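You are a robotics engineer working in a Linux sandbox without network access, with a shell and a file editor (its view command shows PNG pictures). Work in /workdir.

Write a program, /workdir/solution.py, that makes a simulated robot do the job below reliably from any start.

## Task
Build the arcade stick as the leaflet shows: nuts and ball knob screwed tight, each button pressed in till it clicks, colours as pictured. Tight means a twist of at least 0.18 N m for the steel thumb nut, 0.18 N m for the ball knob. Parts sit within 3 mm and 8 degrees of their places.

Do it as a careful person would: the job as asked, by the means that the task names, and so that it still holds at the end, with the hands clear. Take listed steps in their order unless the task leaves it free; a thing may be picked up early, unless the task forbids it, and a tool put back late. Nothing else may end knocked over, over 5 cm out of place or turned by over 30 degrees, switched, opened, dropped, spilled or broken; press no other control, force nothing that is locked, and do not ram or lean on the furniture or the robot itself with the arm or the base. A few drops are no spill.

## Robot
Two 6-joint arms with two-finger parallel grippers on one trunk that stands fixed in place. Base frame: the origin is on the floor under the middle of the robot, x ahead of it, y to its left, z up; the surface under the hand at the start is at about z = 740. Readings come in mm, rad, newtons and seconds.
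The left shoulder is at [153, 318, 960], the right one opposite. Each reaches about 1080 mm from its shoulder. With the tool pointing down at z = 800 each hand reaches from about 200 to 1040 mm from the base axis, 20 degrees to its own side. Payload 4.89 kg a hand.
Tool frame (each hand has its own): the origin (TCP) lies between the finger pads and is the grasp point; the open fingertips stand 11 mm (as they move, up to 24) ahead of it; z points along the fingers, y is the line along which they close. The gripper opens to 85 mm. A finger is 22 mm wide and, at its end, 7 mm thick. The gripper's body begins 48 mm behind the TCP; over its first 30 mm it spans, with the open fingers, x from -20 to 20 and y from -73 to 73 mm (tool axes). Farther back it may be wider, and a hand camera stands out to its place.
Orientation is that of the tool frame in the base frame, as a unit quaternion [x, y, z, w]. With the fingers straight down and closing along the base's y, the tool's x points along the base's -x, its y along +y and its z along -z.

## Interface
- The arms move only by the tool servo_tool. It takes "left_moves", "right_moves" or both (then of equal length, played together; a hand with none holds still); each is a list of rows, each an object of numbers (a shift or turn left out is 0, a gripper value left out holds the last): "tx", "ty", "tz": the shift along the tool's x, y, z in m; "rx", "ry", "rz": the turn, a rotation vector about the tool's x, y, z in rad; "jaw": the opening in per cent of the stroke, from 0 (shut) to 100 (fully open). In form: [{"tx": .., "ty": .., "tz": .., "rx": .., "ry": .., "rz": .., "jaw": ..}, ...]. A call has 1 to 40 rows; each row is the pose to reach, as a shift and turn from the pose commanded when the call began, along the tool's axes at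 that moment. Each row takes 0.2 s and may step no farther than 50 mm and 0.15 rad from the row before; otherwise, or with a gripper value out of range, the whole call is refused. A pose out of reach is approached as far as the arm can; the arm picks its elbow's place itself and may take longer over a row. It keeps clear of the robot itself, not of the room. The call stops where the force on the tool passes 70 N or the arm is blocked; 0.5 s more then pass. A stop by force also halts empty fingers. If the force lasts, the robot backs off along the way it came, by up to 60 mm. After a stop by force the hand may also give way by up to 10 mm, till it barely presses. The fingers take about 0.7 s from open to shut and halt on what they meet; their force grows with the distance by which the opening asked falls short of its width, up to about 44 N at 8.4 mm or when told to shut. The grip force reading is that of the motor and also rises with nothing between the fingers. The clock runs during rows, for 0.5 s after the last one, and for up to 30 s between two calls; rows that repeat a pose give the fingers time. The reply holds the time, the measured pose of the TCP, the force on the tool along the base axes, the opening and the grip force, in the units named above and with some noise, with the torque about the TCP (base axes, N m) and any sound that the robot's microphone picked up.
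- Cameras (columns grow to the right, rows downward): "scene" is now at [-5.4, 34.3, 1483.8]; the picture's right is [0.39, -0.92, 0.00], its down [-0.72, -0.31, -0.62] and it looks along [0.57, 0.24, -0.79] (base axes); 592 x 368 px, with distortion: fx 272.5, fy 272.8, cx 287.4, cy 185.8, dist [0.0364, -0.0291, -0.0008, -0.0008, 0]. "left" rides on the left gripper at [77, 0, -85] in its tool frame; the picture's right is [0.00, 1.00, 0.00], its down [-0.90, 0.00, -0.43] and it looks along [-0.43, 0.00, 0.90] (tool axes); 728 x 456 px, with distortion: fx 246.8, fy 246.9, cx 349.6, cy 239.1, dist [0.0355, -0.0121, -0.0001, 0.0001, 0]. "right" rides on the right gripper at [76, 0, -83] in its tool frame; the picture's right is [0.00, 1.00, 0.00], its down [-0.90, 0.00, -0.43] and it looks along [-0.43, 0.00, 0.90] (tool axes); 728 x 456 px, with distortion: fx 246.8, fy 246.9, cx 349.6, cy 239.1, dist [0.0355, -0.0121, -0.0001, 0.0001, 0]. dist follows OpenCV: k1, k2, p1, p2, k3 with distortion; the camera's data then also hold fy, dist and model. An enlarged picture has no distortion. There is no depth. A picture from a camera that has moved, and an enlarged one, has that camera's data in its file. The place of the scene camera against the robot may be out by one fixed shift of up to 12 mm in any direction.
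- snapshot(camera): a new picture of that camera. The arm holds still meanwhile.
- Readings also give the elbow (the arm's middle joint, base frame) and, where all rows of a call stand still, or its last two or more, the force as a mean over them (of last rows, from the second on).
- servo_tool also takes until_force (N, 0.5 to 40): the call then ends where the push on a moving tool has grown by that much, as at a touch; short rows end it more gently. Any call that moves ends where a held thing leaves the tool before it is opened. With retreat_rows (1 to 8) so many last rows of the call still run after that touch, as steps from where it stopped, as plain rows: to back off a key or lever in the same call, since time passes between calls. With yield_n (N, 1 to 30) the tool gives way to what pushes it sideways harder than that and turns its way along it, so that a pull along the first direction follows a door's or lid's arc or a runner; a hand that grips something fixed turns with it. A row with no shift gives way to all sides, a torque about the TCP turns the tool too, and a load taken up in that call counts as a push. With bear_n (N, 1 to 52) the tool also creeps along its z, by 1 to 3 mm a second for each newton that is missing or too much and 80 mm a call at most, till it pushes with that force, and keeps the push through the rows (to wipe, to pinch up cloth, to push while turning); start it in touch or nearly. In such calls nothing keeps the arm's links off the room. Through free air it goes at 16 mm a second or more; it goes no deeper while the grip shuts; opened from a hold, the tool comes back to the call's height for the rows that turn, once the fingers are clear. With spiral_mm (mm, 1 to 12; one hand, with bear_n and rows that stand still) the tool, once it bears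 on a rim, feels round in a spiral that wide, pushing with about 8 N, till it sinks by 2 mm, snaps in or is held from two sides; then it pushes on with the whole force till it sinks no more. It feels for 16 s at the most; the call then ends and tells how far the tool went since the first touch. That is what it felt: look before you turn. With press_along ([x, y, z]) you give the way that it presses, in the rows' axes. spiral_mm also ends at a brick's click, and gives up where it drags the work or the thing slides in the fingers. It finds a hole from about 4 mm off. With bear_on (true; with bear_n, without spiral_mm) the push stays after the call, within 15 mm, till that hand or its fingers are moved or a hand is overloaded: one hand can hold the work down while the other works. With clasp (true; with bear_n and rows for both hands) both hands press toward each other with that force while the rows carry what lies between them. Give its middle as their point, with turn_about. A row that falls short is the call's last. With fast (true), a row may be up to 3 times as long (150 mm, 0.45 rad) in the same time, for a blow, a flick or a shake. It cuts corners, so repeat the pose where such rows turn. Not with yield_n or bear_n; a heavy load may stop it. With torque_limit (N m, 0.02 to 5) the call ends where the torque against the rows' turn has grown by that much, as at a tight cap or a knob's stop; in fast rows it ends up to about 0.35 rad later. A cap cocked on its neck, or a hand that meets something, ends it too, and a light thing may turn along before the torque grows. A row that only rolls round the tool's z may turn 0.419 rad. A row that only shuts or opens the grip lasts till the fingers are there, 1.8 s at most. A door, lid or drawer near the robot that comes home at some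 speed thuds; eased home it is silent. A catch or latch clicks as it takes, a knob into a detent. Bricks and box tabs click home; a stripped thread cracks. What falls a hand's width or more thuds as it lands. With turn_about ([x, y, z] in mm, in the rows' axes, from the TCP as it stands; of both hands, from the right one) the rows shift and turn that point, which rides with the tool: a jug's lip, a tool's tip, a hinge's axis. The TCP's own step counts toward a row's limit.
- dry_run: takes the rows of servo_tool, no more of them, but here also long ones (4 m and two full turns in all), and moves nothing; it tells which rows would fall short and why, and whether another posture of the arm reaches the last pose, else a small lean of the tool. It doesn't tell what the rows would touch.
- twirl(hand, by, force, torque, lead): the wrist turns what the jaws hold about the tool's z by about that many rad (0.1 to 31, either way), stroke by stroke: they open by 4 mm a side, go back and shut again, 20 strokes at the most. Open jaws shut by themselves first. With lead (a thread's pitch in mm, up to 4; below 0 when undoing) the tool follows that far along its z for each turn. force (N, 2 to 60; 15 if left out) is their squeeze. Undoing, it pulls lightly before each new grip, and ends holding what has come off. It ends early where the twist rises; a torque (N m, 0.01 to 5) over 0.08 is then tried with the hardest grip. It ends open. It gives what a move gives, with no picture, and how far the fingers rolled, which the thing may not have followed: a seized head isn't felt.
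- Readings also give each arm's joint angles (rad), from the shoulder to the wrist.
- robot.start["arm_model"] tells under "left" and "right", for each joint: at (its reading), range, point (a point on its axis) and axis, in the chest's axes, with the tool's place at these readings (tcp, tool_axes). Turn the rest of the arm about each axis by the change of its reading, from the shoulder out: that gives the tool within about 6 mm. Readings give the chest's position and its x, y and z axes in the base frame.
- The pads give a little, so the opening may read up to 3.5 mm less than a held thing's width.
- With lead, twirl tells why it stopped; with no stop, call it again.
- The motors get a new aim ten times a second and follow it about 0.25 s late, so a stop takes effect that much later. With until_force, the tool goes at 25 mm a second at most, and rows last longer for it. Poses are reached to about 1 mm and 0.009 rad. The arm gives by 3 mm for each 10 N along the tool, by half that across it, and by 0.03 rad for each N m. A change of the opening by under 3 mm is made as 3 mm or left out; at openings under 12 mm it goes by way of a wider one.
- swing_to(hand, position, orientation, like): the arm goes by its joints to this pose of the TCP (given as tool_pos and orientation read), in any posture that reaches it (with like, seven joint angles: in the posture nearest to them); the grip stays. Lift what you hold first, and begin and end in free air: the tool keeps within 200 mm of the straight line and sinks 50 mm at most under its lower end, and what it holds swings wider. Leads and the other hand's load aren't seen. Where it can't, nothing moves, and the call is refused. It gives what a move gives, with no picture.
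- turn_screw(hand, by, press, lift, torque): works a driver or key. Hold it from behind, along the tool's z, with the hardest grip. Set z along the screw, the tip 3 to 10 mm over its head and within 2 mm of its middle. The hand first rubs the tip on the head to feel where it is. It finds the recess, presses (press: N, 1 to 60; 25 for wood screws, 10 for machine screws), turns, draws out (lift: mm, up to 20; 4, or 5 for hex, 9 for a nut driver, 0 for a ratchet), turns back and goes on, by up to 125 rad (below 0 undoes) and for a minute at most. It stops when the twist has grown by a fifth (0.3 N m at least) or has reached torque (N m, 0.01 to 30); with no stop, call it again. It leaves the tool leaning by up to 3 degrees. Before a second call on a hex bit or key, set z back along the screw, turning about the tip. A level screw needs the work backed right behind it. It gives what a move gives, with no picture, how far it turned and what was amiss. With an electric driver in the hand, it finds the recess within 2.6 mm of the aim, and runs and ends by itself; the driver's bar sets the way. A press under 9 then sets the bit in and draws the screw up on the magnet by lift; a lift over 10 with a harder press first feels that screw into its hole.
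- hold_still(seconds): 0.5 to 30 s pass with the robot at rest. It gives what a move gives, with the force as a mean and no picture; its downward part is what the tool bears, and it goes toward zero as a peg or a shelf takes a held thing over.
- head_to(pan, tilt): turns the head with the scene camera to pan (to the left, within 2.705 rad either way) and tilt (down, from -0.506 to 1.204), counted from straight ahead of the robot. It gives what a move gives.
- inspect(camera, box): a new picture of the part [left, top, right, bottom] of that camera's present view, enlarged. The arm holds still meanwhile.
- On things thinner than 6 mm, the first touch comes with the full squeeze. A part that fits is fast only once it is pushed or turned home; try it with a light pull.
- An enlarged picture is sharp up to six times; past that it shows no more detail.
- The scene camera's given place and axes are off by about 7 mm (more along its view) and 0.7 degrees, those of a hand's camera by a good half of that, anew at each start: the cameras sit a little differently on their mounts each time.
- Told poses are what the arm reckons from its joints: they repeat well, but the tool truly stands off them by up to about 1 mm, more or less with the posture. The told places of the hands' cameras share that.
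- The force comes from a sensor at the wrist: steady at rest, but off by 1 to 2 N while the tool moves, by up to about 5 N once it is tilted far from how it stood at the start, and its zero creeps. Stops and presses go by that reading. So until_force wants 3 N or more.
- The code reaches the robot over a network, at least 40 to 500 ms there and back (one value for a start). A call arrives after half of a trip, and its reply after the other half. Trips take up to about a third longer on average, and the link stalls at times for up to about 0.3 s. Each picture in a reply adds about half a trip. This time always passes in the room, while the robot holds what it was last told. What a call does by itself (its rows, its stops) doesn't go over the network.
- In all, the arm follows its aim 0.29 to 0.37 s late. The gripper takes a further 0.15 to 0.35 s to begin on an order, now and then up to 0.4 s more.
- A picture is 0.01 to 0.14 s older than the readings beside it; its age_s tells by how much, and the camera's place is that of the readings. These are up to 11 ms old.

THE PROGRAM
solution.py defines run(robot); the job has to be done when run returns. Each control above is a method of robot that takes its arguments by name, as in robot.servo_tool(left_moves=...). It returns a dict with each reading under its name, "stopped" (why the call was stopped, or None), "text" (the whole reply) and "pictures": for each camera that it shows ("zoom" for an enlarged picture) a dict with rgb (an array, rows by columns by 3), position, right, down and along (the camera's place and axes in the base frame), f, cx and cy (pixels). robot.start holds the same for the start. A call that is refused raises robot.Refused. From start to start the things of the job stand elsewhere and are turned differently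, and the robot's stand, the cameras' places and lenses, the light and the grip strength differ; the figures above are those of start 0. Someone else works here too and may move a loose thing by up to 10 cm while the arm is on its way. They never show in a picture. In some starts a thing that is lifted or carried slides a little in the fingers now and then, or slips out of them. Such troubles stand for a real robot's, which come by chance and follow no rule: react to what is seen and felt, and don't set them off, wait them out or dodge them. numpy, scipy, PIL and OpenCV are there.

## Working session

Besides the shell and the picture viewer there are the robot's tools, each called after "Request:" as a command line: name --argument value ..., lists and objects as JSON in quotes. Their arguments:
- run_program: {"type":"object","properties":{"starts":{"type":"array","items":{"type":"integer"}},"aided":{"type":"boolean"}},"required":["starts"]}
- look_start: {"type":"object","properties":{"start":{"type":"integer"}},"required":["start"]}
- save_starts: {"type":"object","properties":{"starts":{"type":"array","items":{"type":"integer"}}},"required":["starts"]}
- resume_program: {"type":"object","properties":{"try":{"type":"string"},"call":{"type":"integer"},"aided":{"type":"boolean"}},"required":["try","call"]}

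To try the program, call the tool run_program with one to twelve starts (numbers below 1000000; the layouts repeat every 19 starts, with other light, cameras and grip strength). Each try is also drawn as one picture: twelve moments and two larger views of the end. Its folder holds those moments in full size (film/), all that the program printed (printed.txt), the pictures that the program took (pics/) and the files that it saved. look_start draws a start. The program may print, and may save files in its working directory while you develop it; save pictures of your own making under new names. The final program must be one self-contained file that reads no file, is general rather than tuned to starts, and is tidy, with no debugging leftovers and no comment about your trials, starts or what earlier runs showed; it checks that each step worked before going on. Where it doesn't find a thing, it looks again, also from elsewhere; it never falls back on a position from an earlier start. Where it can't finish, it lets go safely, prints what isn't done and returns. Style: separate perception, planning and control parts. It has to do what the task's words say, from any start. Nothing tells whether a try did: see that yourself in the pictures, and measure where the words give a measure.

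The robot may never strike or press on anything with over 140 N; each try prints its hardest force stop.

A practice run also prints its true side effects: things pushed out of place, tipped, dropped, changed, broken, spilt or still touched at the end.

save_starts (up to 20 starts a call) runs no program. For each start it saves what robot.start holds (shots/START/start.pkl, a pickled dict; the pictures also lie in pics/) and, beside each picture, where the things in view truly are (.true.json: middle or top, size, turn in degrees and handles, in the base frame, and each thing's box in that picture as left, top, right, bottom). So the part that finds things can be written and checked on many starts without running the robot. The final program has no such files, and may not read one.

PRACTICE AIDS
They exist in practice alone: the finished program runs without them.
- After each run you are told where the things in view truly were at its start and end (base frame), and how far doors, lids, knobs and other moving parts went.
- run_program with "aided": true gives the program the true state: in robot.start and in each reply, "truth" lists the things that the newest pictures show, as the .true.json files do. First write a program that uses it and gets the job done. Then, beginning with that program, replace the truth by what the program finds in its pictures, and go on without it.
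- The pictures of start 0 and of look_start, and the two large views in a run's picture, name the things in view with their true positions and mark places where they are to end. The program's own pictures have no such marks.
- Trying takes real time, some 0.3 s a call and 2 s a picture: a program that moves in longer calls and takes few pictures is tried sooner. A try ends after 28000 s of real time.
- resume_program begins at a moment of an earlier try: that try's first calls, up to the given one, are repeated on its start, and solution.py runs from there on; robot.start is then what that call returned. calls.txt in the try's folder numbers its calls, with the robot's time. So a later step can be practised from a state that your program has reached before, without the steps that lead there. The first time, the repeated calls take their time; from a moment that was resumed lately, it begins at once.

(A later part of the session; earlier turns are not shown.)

```bash
cd /workdir && cat src/00_head.py src/10_shapes.py
```

```text
"""Builds the arcade stick that the leaflet shows.

Lengths are in mm, angles in rad, poses are 4x4 matrices in the robot's base frame.
The file has five parts: geometry helpers, the product, perception, planning and control, and the job itself.
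"""
import copy
from contextlib import suppress
from dataclasses import dataclass, replace

import cv2
import numpy as np
from scipy.optimize import least_squares
from scipy.spatial import cKDTree
from scipy.spatial.transform import Rotation

# ======================================================================================================================
# Geometry helpers
# ======================================================================================================================

EX, EY, UP = np.eye(3)
DEG = np.pi / 180


class Trouble(Exception):
    """A step did not go as planned, and may be tried again."""


class Lost(Exception):
    """A step cannot be done."""


def unit(v):
    v = np.asarray(v, float)
    return v / np.maximum(np.linalg.norm(v, axis=-1, keepdims=True), 1e-12)


def norm(v):
    return np.sqrt(np.einsum("...i,...i", v, v))


def angle(a, b):
    return float(np.arccos(np.clip(unit(a) @ unit(b), -1, 1)))


def turn(rotvec):
    return Rotation.from_rotvec(np.array(rotvec, float)).as_matrix()


def rotvec_of(matrix):
    return Rotation.from_matrix(matrix[:3, :3]).as_rotvec()


def pose(position=(0, 0, 0), rotation=np.eye(3)):
    result = np.eye(4)
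    result[:3, :3], result[:3, 3] = rotation, position
    return result


def inverse(frame):
    return pose(-frame[:3, 3] @ frame[:3, :3], frame[:3, :3].T)


def apply(frame, points):
    return np.asarray(points, float) @ frame[:3, :3].T + frame[:3, 3]


def shifted(frame, shift):
    """The pose moved by a shift given in the base frame."""
    return pose(frame[:3, 3] + shift, frame[:3, :3])


def along(frame, distance):
    """The pose moved along its own z axis."""
    return shifted(frame, frame[:3, 2] * distance)


def turned_about(frame, rotvec, point):
    rotation = turn(rotvec)
    return pose(point + rotation @ (frame[:3, 3] - point), rotation @ frame[:3, :3])


def swing(a, b):
    """Rotation vector of the shortest turn from direction a to direction b."""
    axis = np.cross(a, b)
    if norm(axis) < 1e-9:
        axis = np.cross(a, EX if abs(a[0]) < 0.9 else EY)
    return unit(axis) * angle(a, b)


def heading(yaw, tilt=np.pi / 2):
    """The direction that leans by tilt from the vertical towards yaw."""
    return np.array([np.sin(tilt) * np.cos(yaw), np.sin(tilt) * np.sin(yaw), np.cos(tilt)])


def yaw_of(frame):
    return float(np.arctan2(frame[1, 0], frame[0, 0]))


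def level(position, yaw=0.0):
    return pose(position, turn(UP * yaw))


def wrapped(radians):
    return (radians + np.pi) % (2 * np.pi) - np.pi


def box_surface(low, high, spacing):
    """Points spread over the faces of an axis-parallel box."""
    ticks = [np.linspace(a, b, int(np.ceil((b - a) / spacing)) + 1) for a, b in zip(low, high)]
    grid = np.stack(np.meshgrid(*ticks), -1).reshape(-1, 3)
    return grid[(np.isclose(grid, low) | np.isclose(grid, high)).any(1)]


def box_distance(points, low, high):
    gap = np.maximum(np.asarray(low) - points, points - np.asarray(high))
    return norm(np.maximum(gap, 0)) + np.minimum(gap.max(-1), 0)


def behind_box(points, eye, low, high):
    """Which points are hidden from the eye by an axis-parallel box."""
    ray = eye - points
    ray[np.abs(ray) < 1e-9] = 1e-9
    a, b = (np.asarray(low) - points) / ray, (np.asarray(high) - points) / ray
    enter, leave = np.minimum(a, b).max(1), np.maximum(a, b).min(1)
    return (enter < leave) & (leave > 0) & (enter < 1)


# ======================================================================================================================
# The product: shapes of the parts and their places
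# ======================================================================================================================

def circle(radius, centre, count=32):
    """Points and tangents of a level circle."""
    a = (np.arange(count) + 0.5) * 2 * np.pi / count
    radial = np.stack([np.cos(a), np.sin(a), 0 * a], 1)
    return radial * radius + centre, np.cross(UP, radial)


def segment(start, end, spacing):
    count = max(1, int(round(norm(end - start) / spacing)))
    share = (np.arange(count)[:, None] + 0.5) / count
    return start + share * (end - start), np.tile(unit(end - start), (count, 1))


def rectangle(half_x, half_y, centre, spacing):
    corners = np.array([[-half_x, -half_y, 0], [half_x, -half_y, 0], [half_x, half_y, 0], [-half_x, half_y, 0]], float) + centre
    return joined([segment(corners[i], corners[(i + 1) % 4], spacing) for i in range(4)])


def joined(curves):
    return np.vstack([c[0] for c in curves]), np.vstack([c[1] for c in curves])


class Turned:
    """A solid of revolution, given by its (radius, height) profile from the foot up, and the circles that show as edges."""

    RAY_STEPS = np.array([0.7, 1.4, 2.2, 3.2, 4.5, 6, 8, 10.5, 13, 16, 19, 22, 25, 28, 32])

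    def __init__(self, profile, edges, bore=0.0, spacing=2.0):
        self.profile = np.array(profile, float)
        self.radius, self.height, self.bore, self.spacing = self.profile[:, 0].max(), self.profile[-1, 1], bore, spacing
        self.middle = np.array([0, 0, self.height / 2])
        self.edges = joined([circle(r, [0, 0, z], max(12, int(2 * np.pi * r / spacing))) for r, z in edges])
        self.discs = [(max(r0, r1), z0, z1) for (r0, z0), (r1, z1) in zip(self.profile[:-1], self.profile[1:]) if z1 > z0]
        rings = [circle(r, [0, 0, z], 16)[0] for r, z in self.profile]
        self.pieces = [np.vstack(pair) for pair in zip(rings[:-1], rings[1:])]
        self.hull = np.vstack(rings)

    def distance(self, points):
        section = np.stack([np.hypot(points[..., 0], points[..., 1]), points[..., 2]], -1)
        return np.min([box_distance(section, (-r, z0), (r, z1)) for r, z0, z1 in self.discs], 0)

    def hides(self, points, eye):
        """Which points on the solid's own surface are hidden from the eye."""
        samples = points[:, None] + unit(eye - points)[:, None] * self.RAY_STEPS[:, None]
        r, z = np.hypot(samples[..., 0], samples[..., 1]), samples[..., 2]
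        wall = np.interp(z, self.profile[:, 1] + np.arange(len(self.profile)) * 1e-4, self.profile[:, 0])
        return ((z > 0.05) & (z < self.height - 0.05) & (r < wall - 0.05) & (r > self.bore + 0.05)).any(1)

    def flanks(self, eye):
        """The lines along which the view grazes the side walls."""
        lines, distance, bearing = [], max(np.hypot(eye[0], eye[1]), 1e-6), np.arctan2(eye[1], eye[0])
        for (r0, z0), (r1, z1) in zip(self.profile[:-1], self.profile[1:]):
            if z1 - z0 < self.spacing:
                continue
            cosine = (r0 + (r1 - r0) * (eye[2] - z0) / (z1 - z0)) / distance
            if abs(cosine) < 0.7:
                for side in (-1, 1):
                    radial = heading(bearing + side * np.arccos(cosine))
                    lines.append(segment(radial * r0 + UP * z0, radial * r1 + UP * z1, self.spacing))
        return lines

    def outline(self, eye):
        points, tangents = joined([self.edges] + self.flanks(eye))
        seen = ~self.hides(points, eye)
        return points[seen], tangents[seen]


class Ball(Turned):
    """A sphere with a flat foot and a threaded hole in it."""

    def __init__(self, radius, height, hole):
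        z = height * (1 - np.cos(np.linspace(0, np.pi, 12))) / 2
        super().__init__(np.stack([np.sqrt(np.maximum(radius ** 2 - (z - height + radius) ** 2, 0)), z], 1), [(hole, 0)])
        self.radius, self.hole, self.middle = radius, hole, np.array([0, 0, height - radius])
        self.pieces = [self.hull]

    def distance(self, points):
        return np.maximum(norm(points - self.middle) - self.radius, -points[..., 2])

    def outline(self, eye):
        depth = self.radius ** 2 / norm(eye - self.middle)
        points, tangents = circle(np.sqrt(self.radius ** 2 - depth ** 2), [0, 0, depth], 64)
        rotation = turn(swing(UP, unit(eye - self.middle)))
        points, tangents = points @ rotation.T + self.middle, tangents @ rotation.T
        round_part = points[:, 2] > 0
        curves = [(points[round_part], tangents[round_part])]
        if -unit(eye)[2] > 0.25:
            curves.append(self.edges)
        return joined(curves)


class LeverUnit:
    """A switch box under a plate with two stud holes, and the shaft on top. The plate's long side runs along y."""

    BOX, BOX_HEIGHT, HALF_WIDTH, HALF_LENGTH, PLATE_TOP, HOLE_PITCH, HOLE = 21.5, 28.0, 27.0, 60.0, 32.0, 46.0, 3.6
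    shaft = Turned([(4.9, 0), (4.9, 30), (3, 30), (3, 39), (2.2, 40)], [(4.9, 0), (4.9, 30), (2.2, 40)])
    height = PLATE_TOP + shaft.height
    radius = float(np.hypot(HALF_WIDTH, HALF_LENGTH))
    middle = np.array([0, 0, PLATE_TOP - 2])

    def __init__(self):
        self.top = UP * self.PLATE_TOP
        holes = [circle(self.HOLE, self.top + side * self.HOLE_PITCH * EY, 16) for side in (-1, 1)]
        self.edges = joined([rectangle(self.HALF_WIDTH, self.HALF_LENGTH, self.top, 4),
                             rectangle(self.HALF_WIDTH, self.HALF_LENGTH, UP * self.BOX_HEIGHT, 8)] + holes)
        self.plate = np.array([[-self.HALF_WIDTH, -self.HALF_LENGTH, self.BOX_HEIGHT], [self.HALF_WIDTH, self.HALF_LENGTH, self.PLATE_TOP]])
        self.box = np.array([[-self.BOX, -self.BOX, 0], [self.BOX, self.BOX, self.BOX_HEIGHT]])
        self.pieces = [box_surface(*self.plate, 15), box_surface(*self.box, 15), self.shaft.hull + self.top]
        self.hull = np.vstack(self.pieces)

    def distance(self, points):
        return np.min([box_distance(points, *self.plate), box_distance(points, *self.box), self.shaft.distance(points - self.top)], 0)

    def outline(self, eye):
        shaft_points, shaft_tangents = self.shaft.outline(eye - self.top)
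        points, tangents = joined([self.edges, (shaft_points + self.top, shaft_tangents)])
        seen = ~behind_box(points, eye, self.plate[0] + 0.1, self.plate[1] - 0.1)
        return points[seen], tangents[seen]


class Slab:
    """A box whose top face lies at z = 0, with the edges that show on that face."""

    middle = np.zeros(3)

    def __init__(self, half_x, half_y, depth, edges):
        self.box, self.edges = np.array([[-half_x, -half_y, -depth], [half_x, half_y, 0]], float), joined(edges)
        self.radius, self.height = float(np.hypot(half_x, half_y)), depth
        self.hull = box_surface(*self.box, 1000)
        self.pieces = [self.hull]

    def distance(self, points):
        return box_distance(points, *self.box)

    def outline(self, eye):
        return self.edges


class Board(Slab):
    """A slab whose sides show as well."""

    def outline(self, eye):
        points, tangents = self.edges
        foot = points - UP * self.height
        seen = (np.cross(tangents, UP) * (eye - foot)).sum(1) > 0.25 * norm(eye - foot)
        return joined([self.edges, (foot[seen], tangents[seen])])


def button_shape(rim):
    body, cap = rim - 1.9, rim - 4.25
    return Turned([(body - 1.5, 0), (body, 1.5), (body, 20.2), (rim, 20.2), (rim, 22.4), (rim - 1.3, 23.5), (cap, 23.5), (cap, 27.2),
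                   (cap - 2, 28.5), (0, 29)],
                  [(body, 1.5), (rim, 20.2), (rim, 22.4), (cap, 23.5), (cap, 27.2)])


@dataclass(eq=False)
class Hold:
    """Where the fingers close on a part: its width there, the height over its foot, and how far the tips reach past.

    The side that the pads can bear on runs up and down from that height by span.
    """
    width: float
    height: float
    depth: float
    span: float


@dataclass(eq=False)
class Kind:
    """A kind of part. The first of its holds is the one to fit it by."""
    name: str
    shape: object
    colour: str
    holds: tuple = ()


def button(colour, rim):
    return Kind(f"{colour} button", button_shape(rim), colour, (Hold(2 * rim, 21.4, 7, 1), Hold(2 * rim - 3.8, 7, 5, 5)))


LEVER = Kind("lever unit", LeverUnit(), "steel", (Hold(9.8, 50, 12, 12),))
NUT = Kind("thumb nut", Turned([(8, 0), (8, 4), (12.3, 4), (12.3, 13.8), (11.7, 14.7)],
                               [(12.3, 4.2), (11.7, 14.7), (3.65, 14.7), (3.65, 0), (8, 0)], 3.65, 1.1), "steel", (Hold(25.5, 9.5, 4.5, 4.5),))
SLEEVE = Kind("shaft sleeve", Turned([(7.3, 0), (7.3, 29.3)], [(7.3, 0), (7.3, 29.3), (5, 29.3), (5, 0)], 5, 1.3), "black", (Hold(14.7, 20, 6, 9),))
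WASHER = Kind("dust washer", Turned([(19.9, 0), (19.9, 2.9)], [(19.9, 0), (19.9, 2.9), (8, 2.9), (8, 0)], 8), "black", (Hold(40, 1.5, 4, 1.4),))
BALL = Kind("ball knob", Ball(17.4, 32.1, 3.0), "red", (Hold(34.6, 14.7, 8, 0),))
WHITE = button("white", 13.6)
BLUE, RED, YELLOW, GREEN = (button(colour, 16.6) for colour in ("blue", "red", "yellow", "green"))
STAND = Kind("washer stand", Turned([(12, 0), (12, 12), (5, 12), (5, 17)], [(12, 12)]), "wood")
UNKNOWN = Kind("something", Turned([(17, 0), (17, 32)], [(17, 32)]), "any")
BUTTONS = (WHITE, BLUE, RED, YELLOW, GREEN)
KINDS = (LEVER, NUT, SLEEVE, WASHER, BALL) + BUTTONS


@dataclass(eq=False)
class Place:
    """Where the foot of a part belongs, in the panel's frame: x runs from the stick to the buttons, z = 0 is the panel's face.

    On its way down the part meets its hole or pin with its foot at the height entry, and is caught by it below the height caught.
    """
    kind: Kind
    x: float
    y: float
    z: float
    entry: float
    caught: float

    @property
    def frame(self):
        return pose((self.x, self.y, self.z))


STICK, WINDOW, STUD_HEIGHT, PLATE_TOP, BUTTON_SEAT = (-92.0, -5.0), 22.5, 17.0, 4.2, -20.0
STUDS = [(STICK[0], STICK[1] + side * LeverUnit.HOLE_PITCH) for side in (-1, 1)]
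SHAFT_TOP = PLATE_TOP + LeverUnit.shaft.height
LEAFLET = ([Place(LEVER, *STICK, PLATE_TOP - LeverUnit.PLATE_TOP, 0, -25)]
           + [Place(NUT, *stud, PLATE_TOP, STUD_HEIGHT, STUD_HEIGHT - 3.5) for stud in STUDS]
           + [Place(SLEEVE, *STICK, PLATE_TOP, SHAFT_TOP, 15), Place(WASHER, *STICK, PLATE_TOP, SHAFT_TOP, 22),
              Place(BALL, *STICK, PLATE_TOP + 29.5, SHAFT_TOP, SHAFT_TOP - 2.8)]
           + [Place(kind, x, y, BUTTON_SEAT, 0, -4) for kind, x, y in (
               (WHITE, 37, 66), (WHITE, 78, 66), (WHITE, 119, 66),
               (BLUE, -4, 4), (RED, 37, 16), (YELLOW, 78, 16), (GREEN, 119, 10),
               (GREEN, -8, -42), (YELLOW, 33, -30), (RED, 74, -30), (BLUE, 115, -36))])
HOLES = [(place.x, place.y, place.kind.shape.radius - 1.6) for place in LEAFLET if place.kind in BUTTONS]
CASE = Slab(150, 96, 49, [rectangle(148, 94, [0, 0, 0], 5), rectangle(WINDOW, WINDOW, [*STICK, 0], 3)]
            + [circle(r, [x, y, 0], 24) for x, y, r in HOLES])
STUD = Turned([(3, 0), (3, STUD_HEIGHT)], [(3, 0)])
BOARD = Board(148.5, 398.7, 12, [rectangle(148.5, 398.7, [0, 0, 0], 6)])
SHEET = Slab(150, 210, 1, [rectangle(150, 210, [0, 0, 0], 6)])
SHEET_ON_FOOT = pose(rotation=turn(-60 * DEG * EY)) @ pose(SHEET.box[1, 0] * EX)
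TABLE_Z, STAND_TOP = 740.0, 12.0
BOARD_Z = TABLE_Z + BOARD.height


@dataclass(eq=False)
class Thing:
    """A part that was seen: its pose, how well its shape matched the picture, and how far to trust that."""
    kind: Kind
    frame: np.ndarray
    score: float = 0.0
    evidence: float = 0.0
    trust: float = 0.0

    @property
    def middle(self):
        return apply(self.frame, self.kind.shape.middle)

    @property
    def tilt(self):
        return angle(self.frame[:3, 2], UP)

    def distance(self, points):
        return self.kind.shape.distance(apply(inverse(self.frame), points))
```

```bash
cd /workdir && cat src/20_fit.py src/24_layout.py
```

```text
# ======================================================================================================================
# Perception: pictures and the fitting of shapes to their edges
# ======================================================================================================================

def fingertip(opening):
    """How far the fingertips stand ahead of the TCP."""
    return float(np.interp(opening, [0, 20, 30, 45, 60, 85], [24.2, 24.2, 23.6, 22, 19, 11]))


def finger_boxes(opening):
    """The pads, finger backs and knuckles as boxes in the tool frame."""
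    tip, half = fingertip(opening), opening / 2
    boxes = []
    for width, inner, outer, back, front in ((11, 0, 7.3, 37.5, 0), (7.5, 7, 13.5, 38, 6), (14, 0, 33, 58, 37)):
        boxes.append(([-width, half + inner, tip - back], [width, half + outer, tip - front]))
        boxes.append(([-width, -half - outer, tip - back], [width, -half - inner, tip - front]))
    return boxes


def told_camera(picture):
    u, _, vt = np.linalg.svd(np.stack([picture["right"], picture["down"], picture["along"]], 1))
    return pose(picture["position"], u @ vt)


class View:
    """An undistorted picture of a hand camera, with the poses of camera and tool."""

    def __init__(self, picture, mount, fix, opening):
        self.told = told_camera(picture)
        self.tool, self.camera, self.opening = self.told @ inverse(mount), self.told @ fix, opening
        self.rgb, self.f, self.centre = picture["rgb"], float(picture["f"]), np.array([picture["cx"], picture["cy"]], float)
        self.size = np.array(self.rgb.shape[1::-1])
        self.tensors, self.screens, self.blind = {}, [], np.zeros(self.rgb.shape[:2], bool)

    @property
    def eye(self):
        return self.camera[:3, 3]

    def project(self, points):
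        local = (points - self.eye) @ self.camera[:3, :3]
        return local[..., :2] / np.maximum(local[..., 2:], 1e-3) * self.f + self.centre

    def ray(self, pixels):
        flat = (np.asarray(pixels, float) - self.centre) / self.f
        return unit(np.concatenate([flat, np.ones_like(flat[..., :1])], -1) @ self.camera[:3, :3].T)

    def on_level(self, pixels, z):
        ray = self.ray(pixels)
        return self.eye + ray * ((z - self.eye[2]) / np.minimum(ray[..., 2:], -1e-3))

    def pixel_size(self, point):
        return float((point - self.eye) @ self.camera[:3, 2]) / self.f

    def shows(self, points, margin=3):
        """Which points lie inside the picture and are not hidden: by the fingers, a screen (a pose and a box) or a blind spot."""
        pixels = self.project(points)
        seen = ((pixels > margin) & (pixels < self.size - 1 - margin)).all(1)
        seen[seen] = ~self.blind[pixels[seen, 1].astype(int), pixels[seen, 0].astype(int)]
        low = np.flatnonzero(seen & (pixels[:, 1] > self.centre[1]))
        if len(low):
            to_tool = inverse(self.tool)
            local, eye = apply(to_tool, points[low]), apply(to_tool, self.eye)
            hidden = [behind_box(local, eye, np.add(a, -0.4), np.add(b, 0.4)) for a, b in finger_boxes(self.opening)]
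            seen[low] = ~np.any(hidden, 0) & (pixels[low, 1] < self.centre[1] + 0.45 * self.f)
        for frame, box in self.screens:
            to_box = inverse(frame)
            seen &= ~behind_box(apply(to_box, points), apply(to_box, self.eye), *box)
        return seen

    def silhouette(self, pieces, grow=0.0):
        """A mask of the pixels that convex sets of points cover, grown by some mm."""
        mask = np.zeros(self.rgb.shape[:2], np.uint8)
        for points in pieces:
            points = points[(points - self.eye) @ self.camera[:3, 2] > 15]
            if len(points) > 2:
                corners = cv2.convexHull(np.round(self.project(points)).astype(np.int32))
                cv2.fillConvexPoly(mask, corners, 1)
                if grow:
                    cv2.polylines(mask, [corners], True, 1, int(2 * grow / self.pixel_size(points.mean(0))) + 1)
        return mask > 0

    def covered_by(self, shape, frame, grow=0.0):
        return self.silhouette([apply(frame, piece) for piece in shape.pieces], grow)

    def tensor(self, blur):
        """The structure tensor of the colour gradient, and the gradient of the grain, at a blur given in pixels."""
        blur = float(2 ** (np.round(2 * np.log2(np.clip(blur, 1.0, 6))) / 2))
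        if blur not in self.tensors:
            image = cv2.GaussianBlur(np.sqrt(self.rgb.astype(np.float32) + 8), (0, 0), blur)
            gx, gy = (cv2.Sobel(image, cv2.CV_32F, dx, 1 - dx, scale=blur / 8) for dx in (1, 0))
            tensor = np.dstack([(gx * gx).sum(2), (gx * gy).sum(2), (gy * gy).sum(2)])
            self.tensors[blur] = tensor, float(np.median(np.sqrt(tensor[::4, ::4, 0] + tensor[::4, ::4, 2])))
        return self.tensors[blur]

    def edge_profiles(self, points, tangents, offsets, blur):
        """For each point of an outline: the way across it, and the strength of like-running edges at offsets that way."""
        across = unit(np.cross(tangents, points - self.eye))
        pixels = self.project(points[:, None] + across[:, None] * offsets[:, None]).astype(np.float32)
        tensor, grain = self.tensor(blur)
        j = cv2.remap(tensor, pixels[..., 0], pixels[..., 1], cv2.INTER_LINEAR)
        way = unit(self.project(points + 0.1 * tangents) - self.project(points))
        c, s = way[:, :1], way[:, 1:]
        lengthwise = np.maximum(j[..., 0] * c * c + 2 * j[..., 1] * c * s + j[..., 2] * s * s, 0)
        crosswise = np.maximum(j[..., 0] + j[..., 2] - lengthwise, 0)
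        return across, np.maximum(np.sqrt(crosswise) - 1.3 * np.sqrt(lengthwise), 0) / (1.5 * grain + 0.04)


def visible_outline(shape, frame, view):
    points, tangents = shape.outline(apply(inverse(frame), view.eye))
    points, tangents = apply(frame, points), tangents @ frame[:3, :3].T
    seen = view.shows(points)
    return points[seen], tangents[seen]


def match_edges(shape, frame, view, reach):
    """Outline points, the way across the outline, the offset of the likeliest edge within reach, and trust in it."""
    points, tangents = visible_outline(shape, frame, view)
    if len(points) < 4:
        return np.zeros((0, 3)), np.zeros((0, 3)), np.zeros(0), np.zeros(0)
    pixel = view.pixel_size(points.mean(0))
    reach = max(reach, 2 * pixel)
    offsets = np.linspace(-reach, reach, 21)
    across, strength = view.edge_profiles(points, tangents, offsets, max(reach / 7, 0.16) / pixel)
    before, middle, after = strength[:, :-2], strength[:, 1:-1], strength[:, 2:]
    merit = ((middle >= before) & (middle > after)) * middle / (middle + 2) * np.exp(-(offsets[1:-1] / reach) ** 2 * 1.5)
    rows, best = np.arange(len(points)), merit.argmax(1)
    a, b, c = before[rows, best], middle[rows, best], after[rows, best]
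    offset = offsets[best + 1] + (offsets[1] - offsets[0]) * np.clip(0.5 * (a - c) / (a - 2 * b + c - 1e-9), -0.5, 0.5)
    return points, across, offset, (merit[rows, best] > 0) * b * b / (b * b + 1)


def support_of(shape, frame, views, slack=0.35):
    """How much of the outline lies on edges of the pictures, from 0 to 1."""
    scores = []
    for view in views:
        points, _, offset, trust = match_edges(shape, frame, view, 2.5 * slack)
        if len(points):
            scores.append(trust * np.exp(-0.5 * (offset / max(slack, 0.8 * view.pixel_size(points.mean(0)))) ** 2))
    return float(np.concatenate(scores).mean()) if scores else 0.0


def fit(shape, frame, views, reaches=(3, 2, 1.2, 0.7), shift_spread=(20, 20, 20), turn_spread=(0.5, 0.5, 0.5), axes=np.eye(3)):
    """Moves a shape till its outline lies on the pictures' edges.

    The spreads tell how far, along and about the given axes, the shape may be from its first pose.
    """
    first, centre = frame, apply(frame, shape.middle)
    stiffness = np.zeros((6, 6))
    stiffness[:3, :3] = axes @ np.diag(1 / np.square(shift_spread)) @ axes.T
    stiffness[3:, 3:] = axes @ np.diag(1 / np.square(turn_spread)) @ axes.T
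    for reach in reaches:
        for _ in range(2):
            points, across, offset, trust = (np.concatenate(c) for c in zip(*[match_edges(shape, frame, v, reach) for v in views]))
            if len(points) < 10:
                return frame
            middle = apply(frame, shape.middle)
            slope = np.hstack([across, np.cross(points - middle, across)])
            drift = np.concatenate([middle - centre, rotvec_of(frame @ inverse(first))])
            step = np.zeros(6)
            for tolerance in (0.6, 0.35, 0.25):
                weight = trust / (1 + ((offset - slope @ step) / (tolerance * reach)) ** 2) ** 2 / (0.6 * reach) ** 2
                step = np.linalg.solve(slope.T * weight @ slope + stiffness, slope.T @ (weight * offset) - stiffness @ drift)
            frame = shifted(turned_about(frame, step[3:], middle), step[:3])
    return frame


# ======================================================================================================================
# Perception: the board, the case, and the camera's place on the hand
# ======================================================================================================================

def plan_view(view, z, cell):
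    """The picture as seen from straight above on a level plane: the plane's points, their colours, and which of them show."""
    x, y = np.meshgrid(np.arange(100, 1150, cell), np.arange(-400, 1150, cell), indexing="ij")
    points = np.stack([x, y, np.full(x.shape, z)], -1).astype(float)
    pixels = view.project(points).astype(np.float32)
    image = cv2.GaussianBlur(view.rgb.astype(np.float32), (0, 0), 0.3 * cell * view.f / (view.eye[2] - z) + 0.3)
    colours = cv2.remap(image, pixels[..., 0], pixels[..., 1], cv2.INTER_LINEAR, borderMode=cv2.BORDER_REPLICATE)
    return points, colours + 4, view.shows(points.reshape(-1, 3)).reshape(x.shape)


def match_pattern(view, z, cue, inside, reach, yaws, band, cell=4):
    """Finds the level pose of a flat pattern whose inside stands out by a cue. Gives the pose and its merit from 0 to 1."""
    points, colours, shown = plan_view(view, z, cell)
    values, weight = cue(colours) * shown, shown.astype(np.float32)
    window = (3 * band // cell,) * 2
    surround = cv2.blur(values, window) / np.maximum(cv2.blur(weight, window), 1e-3)
    half = int((reach + band) / cell)
    contrast = np.pad(np.tanh((values - surround) / 0.08) * weight, half)
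    ticks = np.arange(-half, half + 1) * cell
    grid = np.stack(np.meshgrid(ticks, ticks, [0.0], indexing="ij"), -1)[:, :, 0]
    best = (-1.0, None)
    for yaw in yaws:
        depth = inside(grid @ turn(UP * yaw))
        template = (np.tanh(depth / cell) * (abs(depth) < band)).astype(np.float32)
        halves = [template * (side * (grid @ heading(yaw)) > 0) for side in (-1, 1)]
        merits = [cv2.matchTemplate(contrast.astype(np.float32), part, cv2.TM_CCORR) / abs(part).sum() for part in halves]
        merit = 0.5 * np.min(merits, 0) + 0.5 * np.mean(merits, 0)
        index = np.unravel_index(merit.argmax(), merit.shape)
        if merit[index] > best[0]:
            best = (float(merit[index]), level(points[index], yaw))
    return best[::-1]


def inside_panel(points):
    flat = points[..., :2]
    holes = [norm(flat - (x, y)) - r for x, y, r in HOLES]
    return np.min([-box_distance(flat, *CASE.box[:, :2]) - 2, box_distance(flat - STICK, -WINDOW, WINDOW)] + holes, 0)


def find_board(view):
    """The grey board on the blue mat, or None."""
    frame, merit = match_pattern(view, BOARD_Z, lambda rgb: np.log(rgb[..., 0] / rgb[..., 2]),
                                 lambda points: -box_distance(points[..., :2], *BOARD.box[:, :2]), BOARD.radius, np.arange(-6, 6.1, 1) * DEG, 24)
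    return frame if merit > 0.2 else None


def find_case(view):
    """The white panel with its dark holes, or None."""
    frame, merit = match_pattern(view, BOARD_Z + CASE.height - 3, lambda rgb: np.log(rgb.min(-1)) / 2, inside_panel, CASE.radius,
                                 np.arange(0, 360, 4) * DEG, 12)
    if merit < 0.35:
        return None
    return fit(CASE, frame, [view], (14, 10, 7, 4, 3), (10, 10, 4), (0.04, 0.04, 0.1))


def calibrate(views, case):
    """From several pictures of the panel: the camera's offset from its told place, and the case's pose."""
    sightings = []
    for view in views:
        frame = fit(CASE, case, [view], (9, 6, 4, 2.5, 1.5, 1, 0.7), (10, 10, 10), (0.1, 0.1, 0.1))
        points, _, offset, trust = match_edges(CASE, frame, view, 1.0)
        points = points[(trust > 0.5) & (abs(offset) < 0.4)]
        if len(points) > 120:
            sightings.append((view, apply(inverse(frame), points), (view.project(points) - view.centre) / view.f))
    if len(sightings) < 4:
        raise Trouble("the panel was not seen well enough")

    def unpack(x):
        return pose(x[:3], turn(x[3:6] / 200)), case @ pose(x[6:9], turn(x[9:] / 200))

    def misses(x):
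        fix, frame = unpack(x)
        local = [apply(inverse(view.told @ fix) @ frame, points) for view, points, _ in sightings]
        return np.concatenate([(p[:, :2] - seen * p[:, 2:]).ravel() for p, (_, _, seen) in zip(local, sightings)] + [0.2 * x[:6]])

    result = least_squares(misses, np.zeros(12), loss="soft_l1", f_scale=0.5)
    if np.median(abs(result.fun)) > 0.6:
        raise Trouble("the pictures of the panel do not agree")
    return unpack(result.x)


def find_leaflet(views, expected):
    """The pose of the foot of the leaflet, which leans behind the board, or None."""
    sheets = [fit(SHEET, expected @ pose(EY * y) @ SHEET_ON_FOOT, views, (14, 9, 6, 4, 2.5), (15, 15, 0.05), (1e-3, 1e-3, 0.05))
              for y in range(-105, 106, 15)]
    best = max(sheets, key=lambda sheet: sum(support_of(SHEET, sheet, [view], 0.7) * len(visible_outline(SHEET, sheet, view)[0]) for view in views))
    return best @ inverse(SHEET_ON_FOOT) if support_of(SHEET, best, views, 0.7) > 0.55 else None


def refine_board(views, board):
    return fit(BOARD, board, views, (20, 12, 7, 4, 2.5, 1.5), (20, 20, 0.05), (1e-3, 1e-3, 0.03))
```

```bash
cd /workdir && cat src/26_parts.py
```

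```text
# ======================================================================================================================
# Perception: finding the parts and telling how they lie
# ======================================================================================================================

HUES = {"red": lambda r, g, b: (r > 1.9 * g) & (r > 1.7 * b),
        "yellow": lambda r, g, b: (g > 1.9 * b) & (r > 0.8 * g) & (r < 1.7 * g),
        "green": lambda r, g, b: (g > 1.4 * r) & (g > 1.2 * b),
        "blue": lambda r, g, b: (b > 1.62 * g) & (b > 2.2 * r)}
GOOD_MATCH, FAIR_MATCH = 0.75, 0.45


def lying(tilts, count=12, spins=(0,)):
    return [turn(UP * a * 2 * np.pi / count) @ turn(EY * tilt * DEG) @ turn(UP * spin * DEG)
            for tilt in tilts for a in range(count if tilt % 180 else 1) for spin in spins]


def stable_tilts(kind):
    """The tilts in degrees at which a part rests on level ground."""
    return {LEVER: (0, 36, 95), NUT: (0, 90, 180), SLEEVE: (0, 90), WASHER: (0,), BALL: (0,)}.get(kind, (0, 84, 180))


def attitudes(kind):
    """The ways a part may lie: the usual ones, and the others."""
    if kind is LEVER:
        return lying([0], spins=range(0, 180, 5)), lying([20, 36], 36, (0, 90)) + lying([95], 24, (0, 90))
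    leaning = {NUT: [25, 55, 125], SLEEVE: [30, 60], WASHER: [20, 40], BALL: []}.get(kind, [22, 45, 65, 125])
    return lying([0]), lying(stable_tilts(kind)[1:], 24) + lying(leaning)


def resting(shape, rotation, ground, view, pixel):
    """The pose of a shape that lies on level ground with its middle at that pixel."""
    height = ground - ((shape.hull - shape.middle) @ rotation[2]).min()
    return pose(view.on_level(pixel, height) - rotation @ shape.middle, rotation)


def settle(kind, frame, views, reaches=(2, 1.2, 0.7), sink=0.4):
    """Fits a part that lies on the table to the pictures. One that stands on end keeps its attitude."""
    shape = kind.shape
    if abs(frame[2, 2]) > 0.9999:
        return fit(shape, frame, views, reaches, (5, 5, sink), (1e-3, 1e-3, 0.1 if kind is LEVER else 1e-3))
    ground = apply(frame, shape.hull)[:, 2].min()
    for stage in (reaches[:2], reaches[1:]):
        frame = resting(shape, frame[:3, :3], ground, views[0], views[0].project(apply(frame, shape.middle)))
        frame = fit(shape, frame, views, stage, (5, 5, 2 * sink), (0.2, 0.2, 0.2))
    return frame


def sharp_edges(view):
    """The pixels that lie on sharp edges, and the way each edge runs. The soft edges of shadows are left out."""
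    image, tensors = np.sqrt(view.rgb.astype(np.float32) + 8), []
    for blur in (1.1, 3.3):
        gx, gy = (cv2.Sobel(cv2.GaussianBlur(image, (0, 0), blur), cv2.CV_32F, dx, 1 - dx, scale=1 / 8) for dx in (1, 0))
        tensors.append(((gx * gx).sum(2), (gx * gy).sum(2), (gy * gy).sum(2)))
    (xx, xy, yy), coarse = tensors
    across, slope = 0.5 * np.arctan2(2 * xy, xx - yy), np.hypot(xx - yy, 2 * xy) ** 0.5
    sharpness = (slope - np.sqrt(coarse[0] + coarse[2])) / (np.median(np.sqrt(xx + yy)) + 0.02)
    ridges = cv2.Canny(*(np.clip(3000 * slope * part(across), -3e4, 3e4).astype(np.int16) for part in (np.cos, np.sin)), 1, 2, L2gradient=True)
    _, chains = cv2.connectedComponents(((ridges > 0) & (sharpness > 2.0)).astype(np.uint8))
    rows, columns = np.nonzero(np.isin(chains, chains[sharpness > 3.5]) & (chains > 0))
    return np.stack([columns, rows], 1), np.stack([-np.sin(across[rows, columns]), np.cos(across[rows, columns])], 1)


def agreement(pixels, ways, other_pixels, other_ways, slack, gap):
    """For each bit of a curve, from 0 to 1, how well it lies on another curve whose bits are up to gap apart."""
    if len(other_pixels) == 0:
        return np.zeros(len(pixels))
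    features = [np.column_stack([p, 4 * w[:, 0] * w[:, 1], 2 * (w[:, 0] ** 2 - w[:, 1] ** 2)]) for p, w in ((pixels, ways), (other_pixels, other_ways))]
    nearest = cKDTree(features[1]).query(features[0])[1]
    offset, way = pixels - other_pixels[nearest], other_ways[nearest]
    aside = offset[:, 0] * way[:, 1] - offset[:, 1] * way[:, 0]
    return np.exp(-0.5 * (aside / slack) ** 2) * (abs((offset * way).sum(1)) < gap) * (abs((ways * way).sum(1)) > 0.82)


class Finder:
    """Explains the edges and colours of one picture by parts."""

    LEVEL, CELL, BINS, SPAN = 770.0, 0.8, 8, 330.0

    def __init__(self, view, room):
        self.view, self.room = view, room
        r, g, b = np.moveaxis(cv2.GaussianBlur(view.rgb.astype(np.float32), (0, 0), 1.2) + 4, -1, 0)
        self.hues = {name: test(r, g, b) for name, test in HUES.items()}
        self.light = (r + g + b) / 3
        self.free = self.open_table()
        self.origin = view.on_level(view.size / 2, self.LEVEL)[:2] - self.SPAN
        self.pixels, self.ways = sharp_edges(view)
        self.keep(self.within(self.free))
        known = self.on_board_edge()
        self.background = self.pixels[known], self.ways[known]
        self.keep(~known)
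        self.closeness = None

    def within(self, mask):
        return mask[self.pixels[:, 1], self.pixels[:, 0]]

    def keep(self, chosen):
        self.pixels, self.ways = self.pixels[chosen], self.ways[chosen]

    def open_table(self):
        """The pixels that show the mat or the board."""
        view, room = self.view, self.room
        points = view.on_level(np.stack(np.meshgrid(*(np.arange(1.5, size, 4) for size in view.size)), -1), TABLE_Z)
        local = room.on_board(points)
        free = ((local[..., :2] > room.MAT[0]) & (local[..., :2] < room.MAT[1])).all(-1) & (unit(view.eye - points)[..., 2] > 0.4)
        free &= view.shows(points.reshape(-1, 3), -5).reshape(free.shape)
        free = cv2.erode(cv2.resize(free.astype(np.uint8), tuple(view.size), interpolation=cv2.INTER_NEAREST), np.ones((5, 5), np.uint8)) > 0
        free &= ~view.silhouette([room.leaflet_points()], 3)
        for shape, frame in room.case_solids():
            free &= ~view.covered_by(shape, frame, 2.5)
        return free

    def on_board_edge(self):
        """Which edges are those of the board and of the shadow at its foot."""
        found = np.zeros(len(self.pixels), bool)
        to_board = inverse(fit(BOARD, self.room.board, [self.view], (5, 3), (2, 2, 0.05), (1e-3, 1e-3, 0.004)))
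        for z in (BOARD_Z, BOARD_Z - 4, BOARD_Z - 8, TABLE_Z):
            local, ahead = (apply(to_board, self.view.on_level(p, z))[:, :2] for p in (self.pixels, self.pixels + self.ways))
            outside, near = box_distance(local, *BOARD.box[:, :2]), abs(abs(local) - BOARD.box[1, :2]) < 7
            found |= (outside > -2.5) & (outside < (6 if z == TABLE_Z else 2.5)) & (near & (abs(unit(ahead - local)) < 0.3)).any(1)
        return found

    def cells(self, points):
        """Where the eye's rays through these points meet the finder's grid."""
        ray = points - self.view.eye
        return ((self.view.eye + ray * (self.LEVEL - self.view.eye[2]) / ray[..., 2:])[..., :2] - self.origin) / self.CELL

    def bins(self, start, end):
        return np.round(np.arctan2(*(end - start).T[::-1]) * self.BINS / np.pi).astype(int) % self.BINS

    def closeness_maps(self):
        """For each direction, how close each cell of the grid lies to an edge that runs that way."""
        cells, ahead = (self.cells(self.view.on_level(p, self.LEVEL)) for p in (self.pixels, self.pixels + self.ways))
        bins, (x, y), size = self.bins(cells, ahead), np.round(cells).astype(int).T, int(2 * self.SPAN / self.CELL)
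        maps = np.zeros((self.BINS, size, size), np.float32)
        steps = [(np.exp(-0.5 * (np.hypot(i, j) * self.CELL / 1.2) ** 2) * weight, i, j, aside)
                 for i in range(-3, 4) for j in range(-3, 4) for aside, weight in ((0, 1), (-1, 0.7), (1, 0.7))]
        for value, i, j, aside in sorted(steps):
            maps[(bins + aside) % self.BINS, np.clip(x + i, 0, size - 1), np.clip(y + j, 0, size - 1)] = value
        return maps

    def slide(self, shape, frame, reach):
        """Slides a shape over the table to where its outline meets most edges. Gives the share that does, and the pose."""
        points, tangents = shape.outline(apply(inverse(frame), self.view.eye))
        stride = 1 + len(points) // 90
        points, tangents = apply(frame, points[::stride]), tangents[::stride] @ frame[:3, :3].T
        cells, span, step = self.cells(points), int(reach / self.CELL), 1 + int(reach > 25)
        bins, corner = self.bins(cells, self.cells(points + tangents)), np.round(cells).astype(int) - span
        inside = ((corner >= 0) & (corner + 2 * span < self.closeness.shape[1])).all(1)
        if not inside.any():
            return 0.0, frame
        windows = np.lib.stride_tricks.sliding_window_view(self.closeness, (2 * span + 1,) * 2, (1, 2))[..., ::step, ::step]
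        shares = windows[bins[inside], corner[inside, 0], corner[inside, 1]].sum(0) / len(points)
        best = np.unravel_index(shares.argmax(), shares.shape)
        scale = (apply(frame, shape.middle)[2] - self.view.eye[2]) / (self.LEVEL - self.view.eye[2])
        return float(shares[best]), shifted(frame, np.append((np.array(best) * step - span) * self.CELL * scale, 0))

    def grounds(self, kind, pixel, reach):
        """The heights at which a part seen at this pixel may stand."""
        edge = box_distance(self.room.on_board(self.view.on_level(pixel, BOARD_Z + 10))[:2], *BOARD.box[:, :2])
        levels = [BOARD_Z] * bool(edge < reach + 12) + [TABLE_Z] * bool(edge > -reach - 12)
        return levels + [BOARD_Z + STAND_TOP] * (kind is WASHER and BOARD_Z in levels)

    def judge(self, kind, frame):
        """The part in that pose, with the share of its outline that shows as edges and the length of edge that it explains."""
        view, thing = self.view, Thing(kind, frame)
        points, tangents = visible_outline(kind.shape, frame, view)
        pixels, scale = view.project(points), view.pixel_size(thing.middle)
        ways, slack = unit(view.project(points + 0.1 * tangents) - pixels), max(0.65 / scale, 1.2)
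        shown = self.free[pixels[:, 1].astype(int), pixels[:, 0].astype(int)] & (agreement(pixels, ways, *self.background, 2, 2.5) < 0.5)
        if shown.sum() > max(10, 0.5 * len(points)):
            near = (abs(self.pixels - pixels.mean(0)) < np.ptp(pixels, axis=0)).all(1)
            edges = self.pixels[near], self.ways[near]
            thing.score = float(agreement(pixels[shown], ways[shown], *edges, slack, 2.5).mean())
            thing.evidence = thing.score * scale * float(agreement(*edges, pixels, ways, slack, 1 + 2.2 / scale).sum())
        return thing

    def likelihood(self, thing):
        """A weight for the way a part lies: it leans only where there is something to lean on."""
        if thing.tilt < DEG or thing.kind is BALL:
            return 0.8 if thing.kind is WASHER and thing.frame[2, 3] < BOARD_Z + STAND_TOP / 2 else 1.0
        if min(abs(thing.tilt / DEG - tilt) for tilt in stable_tilts(thing.kind)) < 8:
            return 0.85 if thing.tilt < 150 * DEG else 0.75
        step = abs(box_distance(self.room.on_board(thing.middle)[:2], *BOARD.box[:, :2]))
        return 0.75 if min(step, CASE.distance(apply(inverse(self.room.case), thing.middle))) < thing.kind.shape.radius + 8 else 0.55

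    def looks_right(self, thing):
        """Whether a part has the colour of its kind, shows well enough, and neither floats nor is sunk into the board."""
        shape, view = thing.kind.shape, self.view
        hull, covered = apply(thing.frame, shape.hull), view.covered_by(shape, thing.frame)
        if (covered & self.free).sum() < 0.6 * covered.sum() or view.shows(hull).mean() < 0.7:
            return False
        if not -3 < self.room.ground_distance(hull).min() < 3 + STAND_TOP * (thing.kind is WASHER):
            return False
        shares = {colour: mask[covered & self.free].mean() for colour, mask in self.hues.items()}
        if thing.kind.colour in HUES:
            return shares[thing.kind.colour] >= max(0.2, *shares.values())
        around = view.covered_by(shape, thing.frame, 12) & ~view.covered_by(shape, thing.frame, 3)
        contrast = np.median(self.light[covered]) / np.median(self.light[around])
        return max(shares.values()) < 0.25 and {"white": contrast > 0.9, "black": contrast < 1.5}.get(thing.kind.colour, True)

    def explain(self, kinds, pixel, extent, length):
        """The part that best explains a patch of edges with this middle, extent and length, or None."""
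        found = []
        for unusual in (0, 1):
            for kind in kinds:
                if kind is LEVER and unusual and extent < 70:
                    continue
                reach = float(np.clip(abs(extent / 2 - kind.shape.radius) + kind.shape.radius / 4 + 6, 10, 70))
                tries = [self.slide(kind.shape, resting(kind.shape, rotation, ground, self.view, pixel), reach)
                         for rotation in attitudes(kind)[unusual] for ground in self.grounds(kind, pixel, reach)]
                for share, frame in sorted(tries, key=lambda item: -item[0])[:6 if unusual else 3]:
                    if share > 0.28:
                        frame = settle(kind, self.slide(kind.shape, frame, 4)[1], [self.view], (3, 2, 1.2, 0.7)[kind is not LEVER:])
                        thing = self.judge(kind, frame)
                        thing.evidence *= self.likelihood(thing)
                        if thing.score > FAIR_MATCH and thing.evidence > 2.2 * kind.shape.radius and self.looks_right(thing):
                            found.append(thing)
            found.sort(key=lambda thing: -thing.evidence)
            if found and found[0].score > GOOD_MATCH and found[0].evidence > 0.55 * length:
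                break
        return found[0] if found else None

    def patches(self):
        """The clusters of edges that are big enough for a part, the biggest first: their edges, middle and extent."""
        mask = np.zeros(self.free.shape, np.uint8)
        mask[self.pixels[:, 1], self.pixels[:, 0]] = 1
        labels = cv2.connectedComponents(cv2.dilate(mask, np.ones((7, 7), np.uint8)))[1]
        labels = self.within(labels)
        counts = np.bincount(labels)
        for label in np.argsort(-counts)[:(counts > 30).sum()]:
            pixels = self.pixels[labels == label].astype(np.float32)
            middle, radius = cv2.minEnclosingCircle(pixels)
            scale = self.view.pixel_size(self.view.on_level(np.array(middle), self.LEVEL))
            if min(cv2.minAreaRect(pixels)[1]) * scale > 11.5 and len(pixels) * scale > 40:
                yield labels == label, np.array(middle), 2 * radius * scale

    def suspects(self, patch, extent):
        """The kinds whose size and colour fit a patch of edges."""
        inside = cv2.fillConvexPoly(np.zeros(self.free.shape, np.uint8), cv2.convexHull(self.pixels[patch].astype(np.int32)), 1) > 0
        shares = {colour: mask[inside & self.free].mean() for colour, mask in self.hues.items()}
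        plain = sum(shares.values()) < 0.35 or extent > 62
        return [kind for kind in KINDS if extent > min(kind.shape.radius, 20) and (shares[kind.colour] > 0.04 if kind.colour in HUES else plain)]

    def parts(self, near=None, within=0.0):
        """The parts that the picture shows, and what else stands there; if asked, only those near a point."""
        things, others, rest = [], [], copy.copy(self)
        rest.closeness = rest.closeness_maps()
        while True:
            patch, pixel, extent = next(rest.patches(), (None, None, None))
            if patch is None:
                return things + [other for other in others if all(thing.distance(other.middle) > 20 for thing in things)]
            point, thing = self.view.on_level(pixel, BOARD_Z + 10), None
            length = patch.sum() * self.view.pixel_size(point)
            wanted = near is None or norm((point - near)[:2]) < within + extent / 2
            if wanted:
                thing = rest.explain(rest.suspects(patch, extent), pixel, extent, length)
            covered = thing and self.view.covered_by(thing.kind.shape, thing.frame, 2.5)
            if thing and rest.within(covered)[patch].any():
                things.append(self.rated(thing))
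                rest.free = rest.free & ~covered
                rest.keep(~rest.within(covered))
                rest.closeness = rest.closeness_maps()
                continue
            if wanted and 18 < extent < 70 and length > 2.2 * extent:
                others.append(Thing(UNKNOWN, resting(UNKNOWN.shape, np.eye(3), float(self.room.ground(point)), self.view, pixel)))
            rest.keep(~patch)

    def shown_share(self, thing):
        covered = self.view.covered_by(thing.kind.shape, thing.frame)
        return (covered & self.free).sum() / max(covered.sum(), 1) * self.view.shows(apply(thing.frame, thing.kind.shape.hull)).mean()

    def rated(self, thing):
        """The part with the trust it deserves, and for a ball the way its hole faces."""
        if thing.kind is BALL:
            thing.frame = with_hole(thing.frame, [self.view], self.room)
        thing.trust = thing.score * self.likelihood(thing) ** 0.5 * self.shown_share(thing) - 0.3 * self.view.pixel_size(thing.middle) + 0.15
        return thing

    def shows_nothing_at(self, thing):
        edges = self.within(self.view.covered_by(thing.kind.shape, thing.frame, 2)).sum() * self.view.pixel_size(thing.middle)
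        return self.shown_share(thing) > 0.8 and edges < 2.2 * thing.kind.shape.radius

    def overlap(self, a, b):
        """Whether two sightings claim the same bit of the picture or of the table."""
        if any(one.distance(other.middle) < 3 or one.distance(apply(other.frame, other.kind.shape.hull)).min() < -4 for one, other in ((a, b), (b, a))):
            return True
        masks = [self.view.covered_by(thing.kind.shape, thing.frame) for thing in (a, b)]
        return norm(a.middle - b.middle) < 90 and (masks[0] & masks[1]).sum() > 0.5 * max(min(mask.sum() for mask in masks), 50)

    def revised(self, known, **where):
        """A list of sightings, brought up to date by this picture."""
        known = [thing for thing in known if thing.kind is STAND or not self.shows_nothing_at(thing)]
        for thing in self.parts(**where):
            rivals = [other for other in known if norm(thing.middle - other.middle) < 90 and self.overlap(thing, other)]
            stands = [other for other in rivals if other.kind is STAND]
            if (thing.kind is WASHER or not stands) and all(thing.trust > other.trust - 0.12 for other in rivals):
                known = [other for other in known if other not in rivals or other in stands] + [thing]
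        return known


def with_hole(frame, views, room):
    """The pose of a ball, turned so that its hole lies where a picture shows it."""
    shape, sightings = BALL.shape, []
    centre = apply(frame, shape.middle)
    for view in views:
        scale = view.pixel_size(centre)
        disc = lambda mm: cv2.getStructuringElement(cv2.MORPH_ELLIPSE, (int(mm / scale) | 1,) * 2)
        inside = cv2.erode(view.covered_by(shape, frame).astype(np.uint8), disc(2.5)) > 0
        red = cv2.GaussianBlur(view.rgb[..., 0].astype(np.float32), (0, 0), 0.8) + 4
        matt = cv2.morphologyEx(red, cv2.MORPH_OPEN, disc(1.5)) * inside
        around = cv2.morphologyEx(np.where(inside, matt, cv2.dilate(matt, disc(3))), cv2.MORPH_CLOSE, disc(8))
        dark = (red < 0.75 * np.minimum(around, cv2.medianBlur(view.rgb[..., 0].copy(), int(11 / scale) | 1) + 4.0)) & inside
        _, _, stats, middles = cv2.connectedComponentsWithStats(dark.astype(np.uint8))
        sightings += [(area * scale ** 2, view, middle) for area, middle in zip(stats[1:, 4], middles[1:]) if 4 < area * scale ** 2 < 45]
    if not sightings:
        return frame
    _, view, pixel = max(sightings, key=lambda sighting: sighting[0])
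    ray = view.ray(pixel)
    aside = view.eye + ray * (ray @ (centre - view.eye)) - centre
    foot = aside - ray * np.sqrt(max(shape.middle[2] ** 2 - aside @ aside, 0))
    return resting(shape, turn(swing(UP, -unit(foot))), float(room.ground(centre)), view, view.project(centre))


def fit_in_fingers(load, view):
    """A held part as the picture shows it. It may have slid or swung between the pads, but not across them."""
    shape, results = load.kind.shape, []
    spin = 0.1 if load.kind is LEVER else 1e-3
    for x, z, pitch in ((0, 0, 0), (0, 4, 0), (0, 8, 0), (4, 0, 0), (-4, 0, 0), (0, 2, 0.2), (0, 2, -0.2)):
        guess = view.tool @ shifted(turned_about(load.frame, EY * pitch, UP * fingertip(view.opening)), [x, 0, z])
        frame = fit(shape, guess, [view], (3, 2, 1.2, 0.7, 0.5), (2, 0.3, 1.5), (0.01, 1e-3 if load.kind is BALL else 0.1, spin), view.tool[:3, :3])
        results.append(Thing(load.kind, inverse(view.tool) @ frame, support_of(shape, frame, [view])))
    return max(results, key=lambda result: result.score - 0.01 * norm(result.middle - load.middle))


def confirm(thing, finders):
    """The part as two pictures together show it, or None where they do not agree."""
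    first, second = finders
    views, results, pixel = [first.view, second.view], [], first.view.project(thing.middle)
    guesses = [thing] + [other for other in second.parts(thing.middle, 12) if other.kind is not UNKNOWN and second.overlap(thing, other)]
    if thing.kind not in (LEVER, BALL):
        guesses += [Thing(thing.kind, resting(thing.kind.shape, np.eye(3), ground, first.view, pixel)) for ground in first.grounds(thing.kind, pixel, 0)]
    for guess in guesses:
        frame = settle(guess.kind, fit(guess.kind.shape, guess.frame, views, (5, 3), (5, 5, 0.3), (1e-3, 1e-3, 1e-3)), views)
        verdicts = [finder.judge(guess.kind, frame) for finder in finders]
        result = Thing(guess.kind, frame, min(v.score for v in verdicts), sum(v.evidence for v in verdicts), thing.trust)
        if result.score > FAIR_MATCH - 0.05 and first.looks_right(result):
            results.append(result)
    return max(results, key=lambda result: result.evidence * first.likelihood(result), default=None)
```

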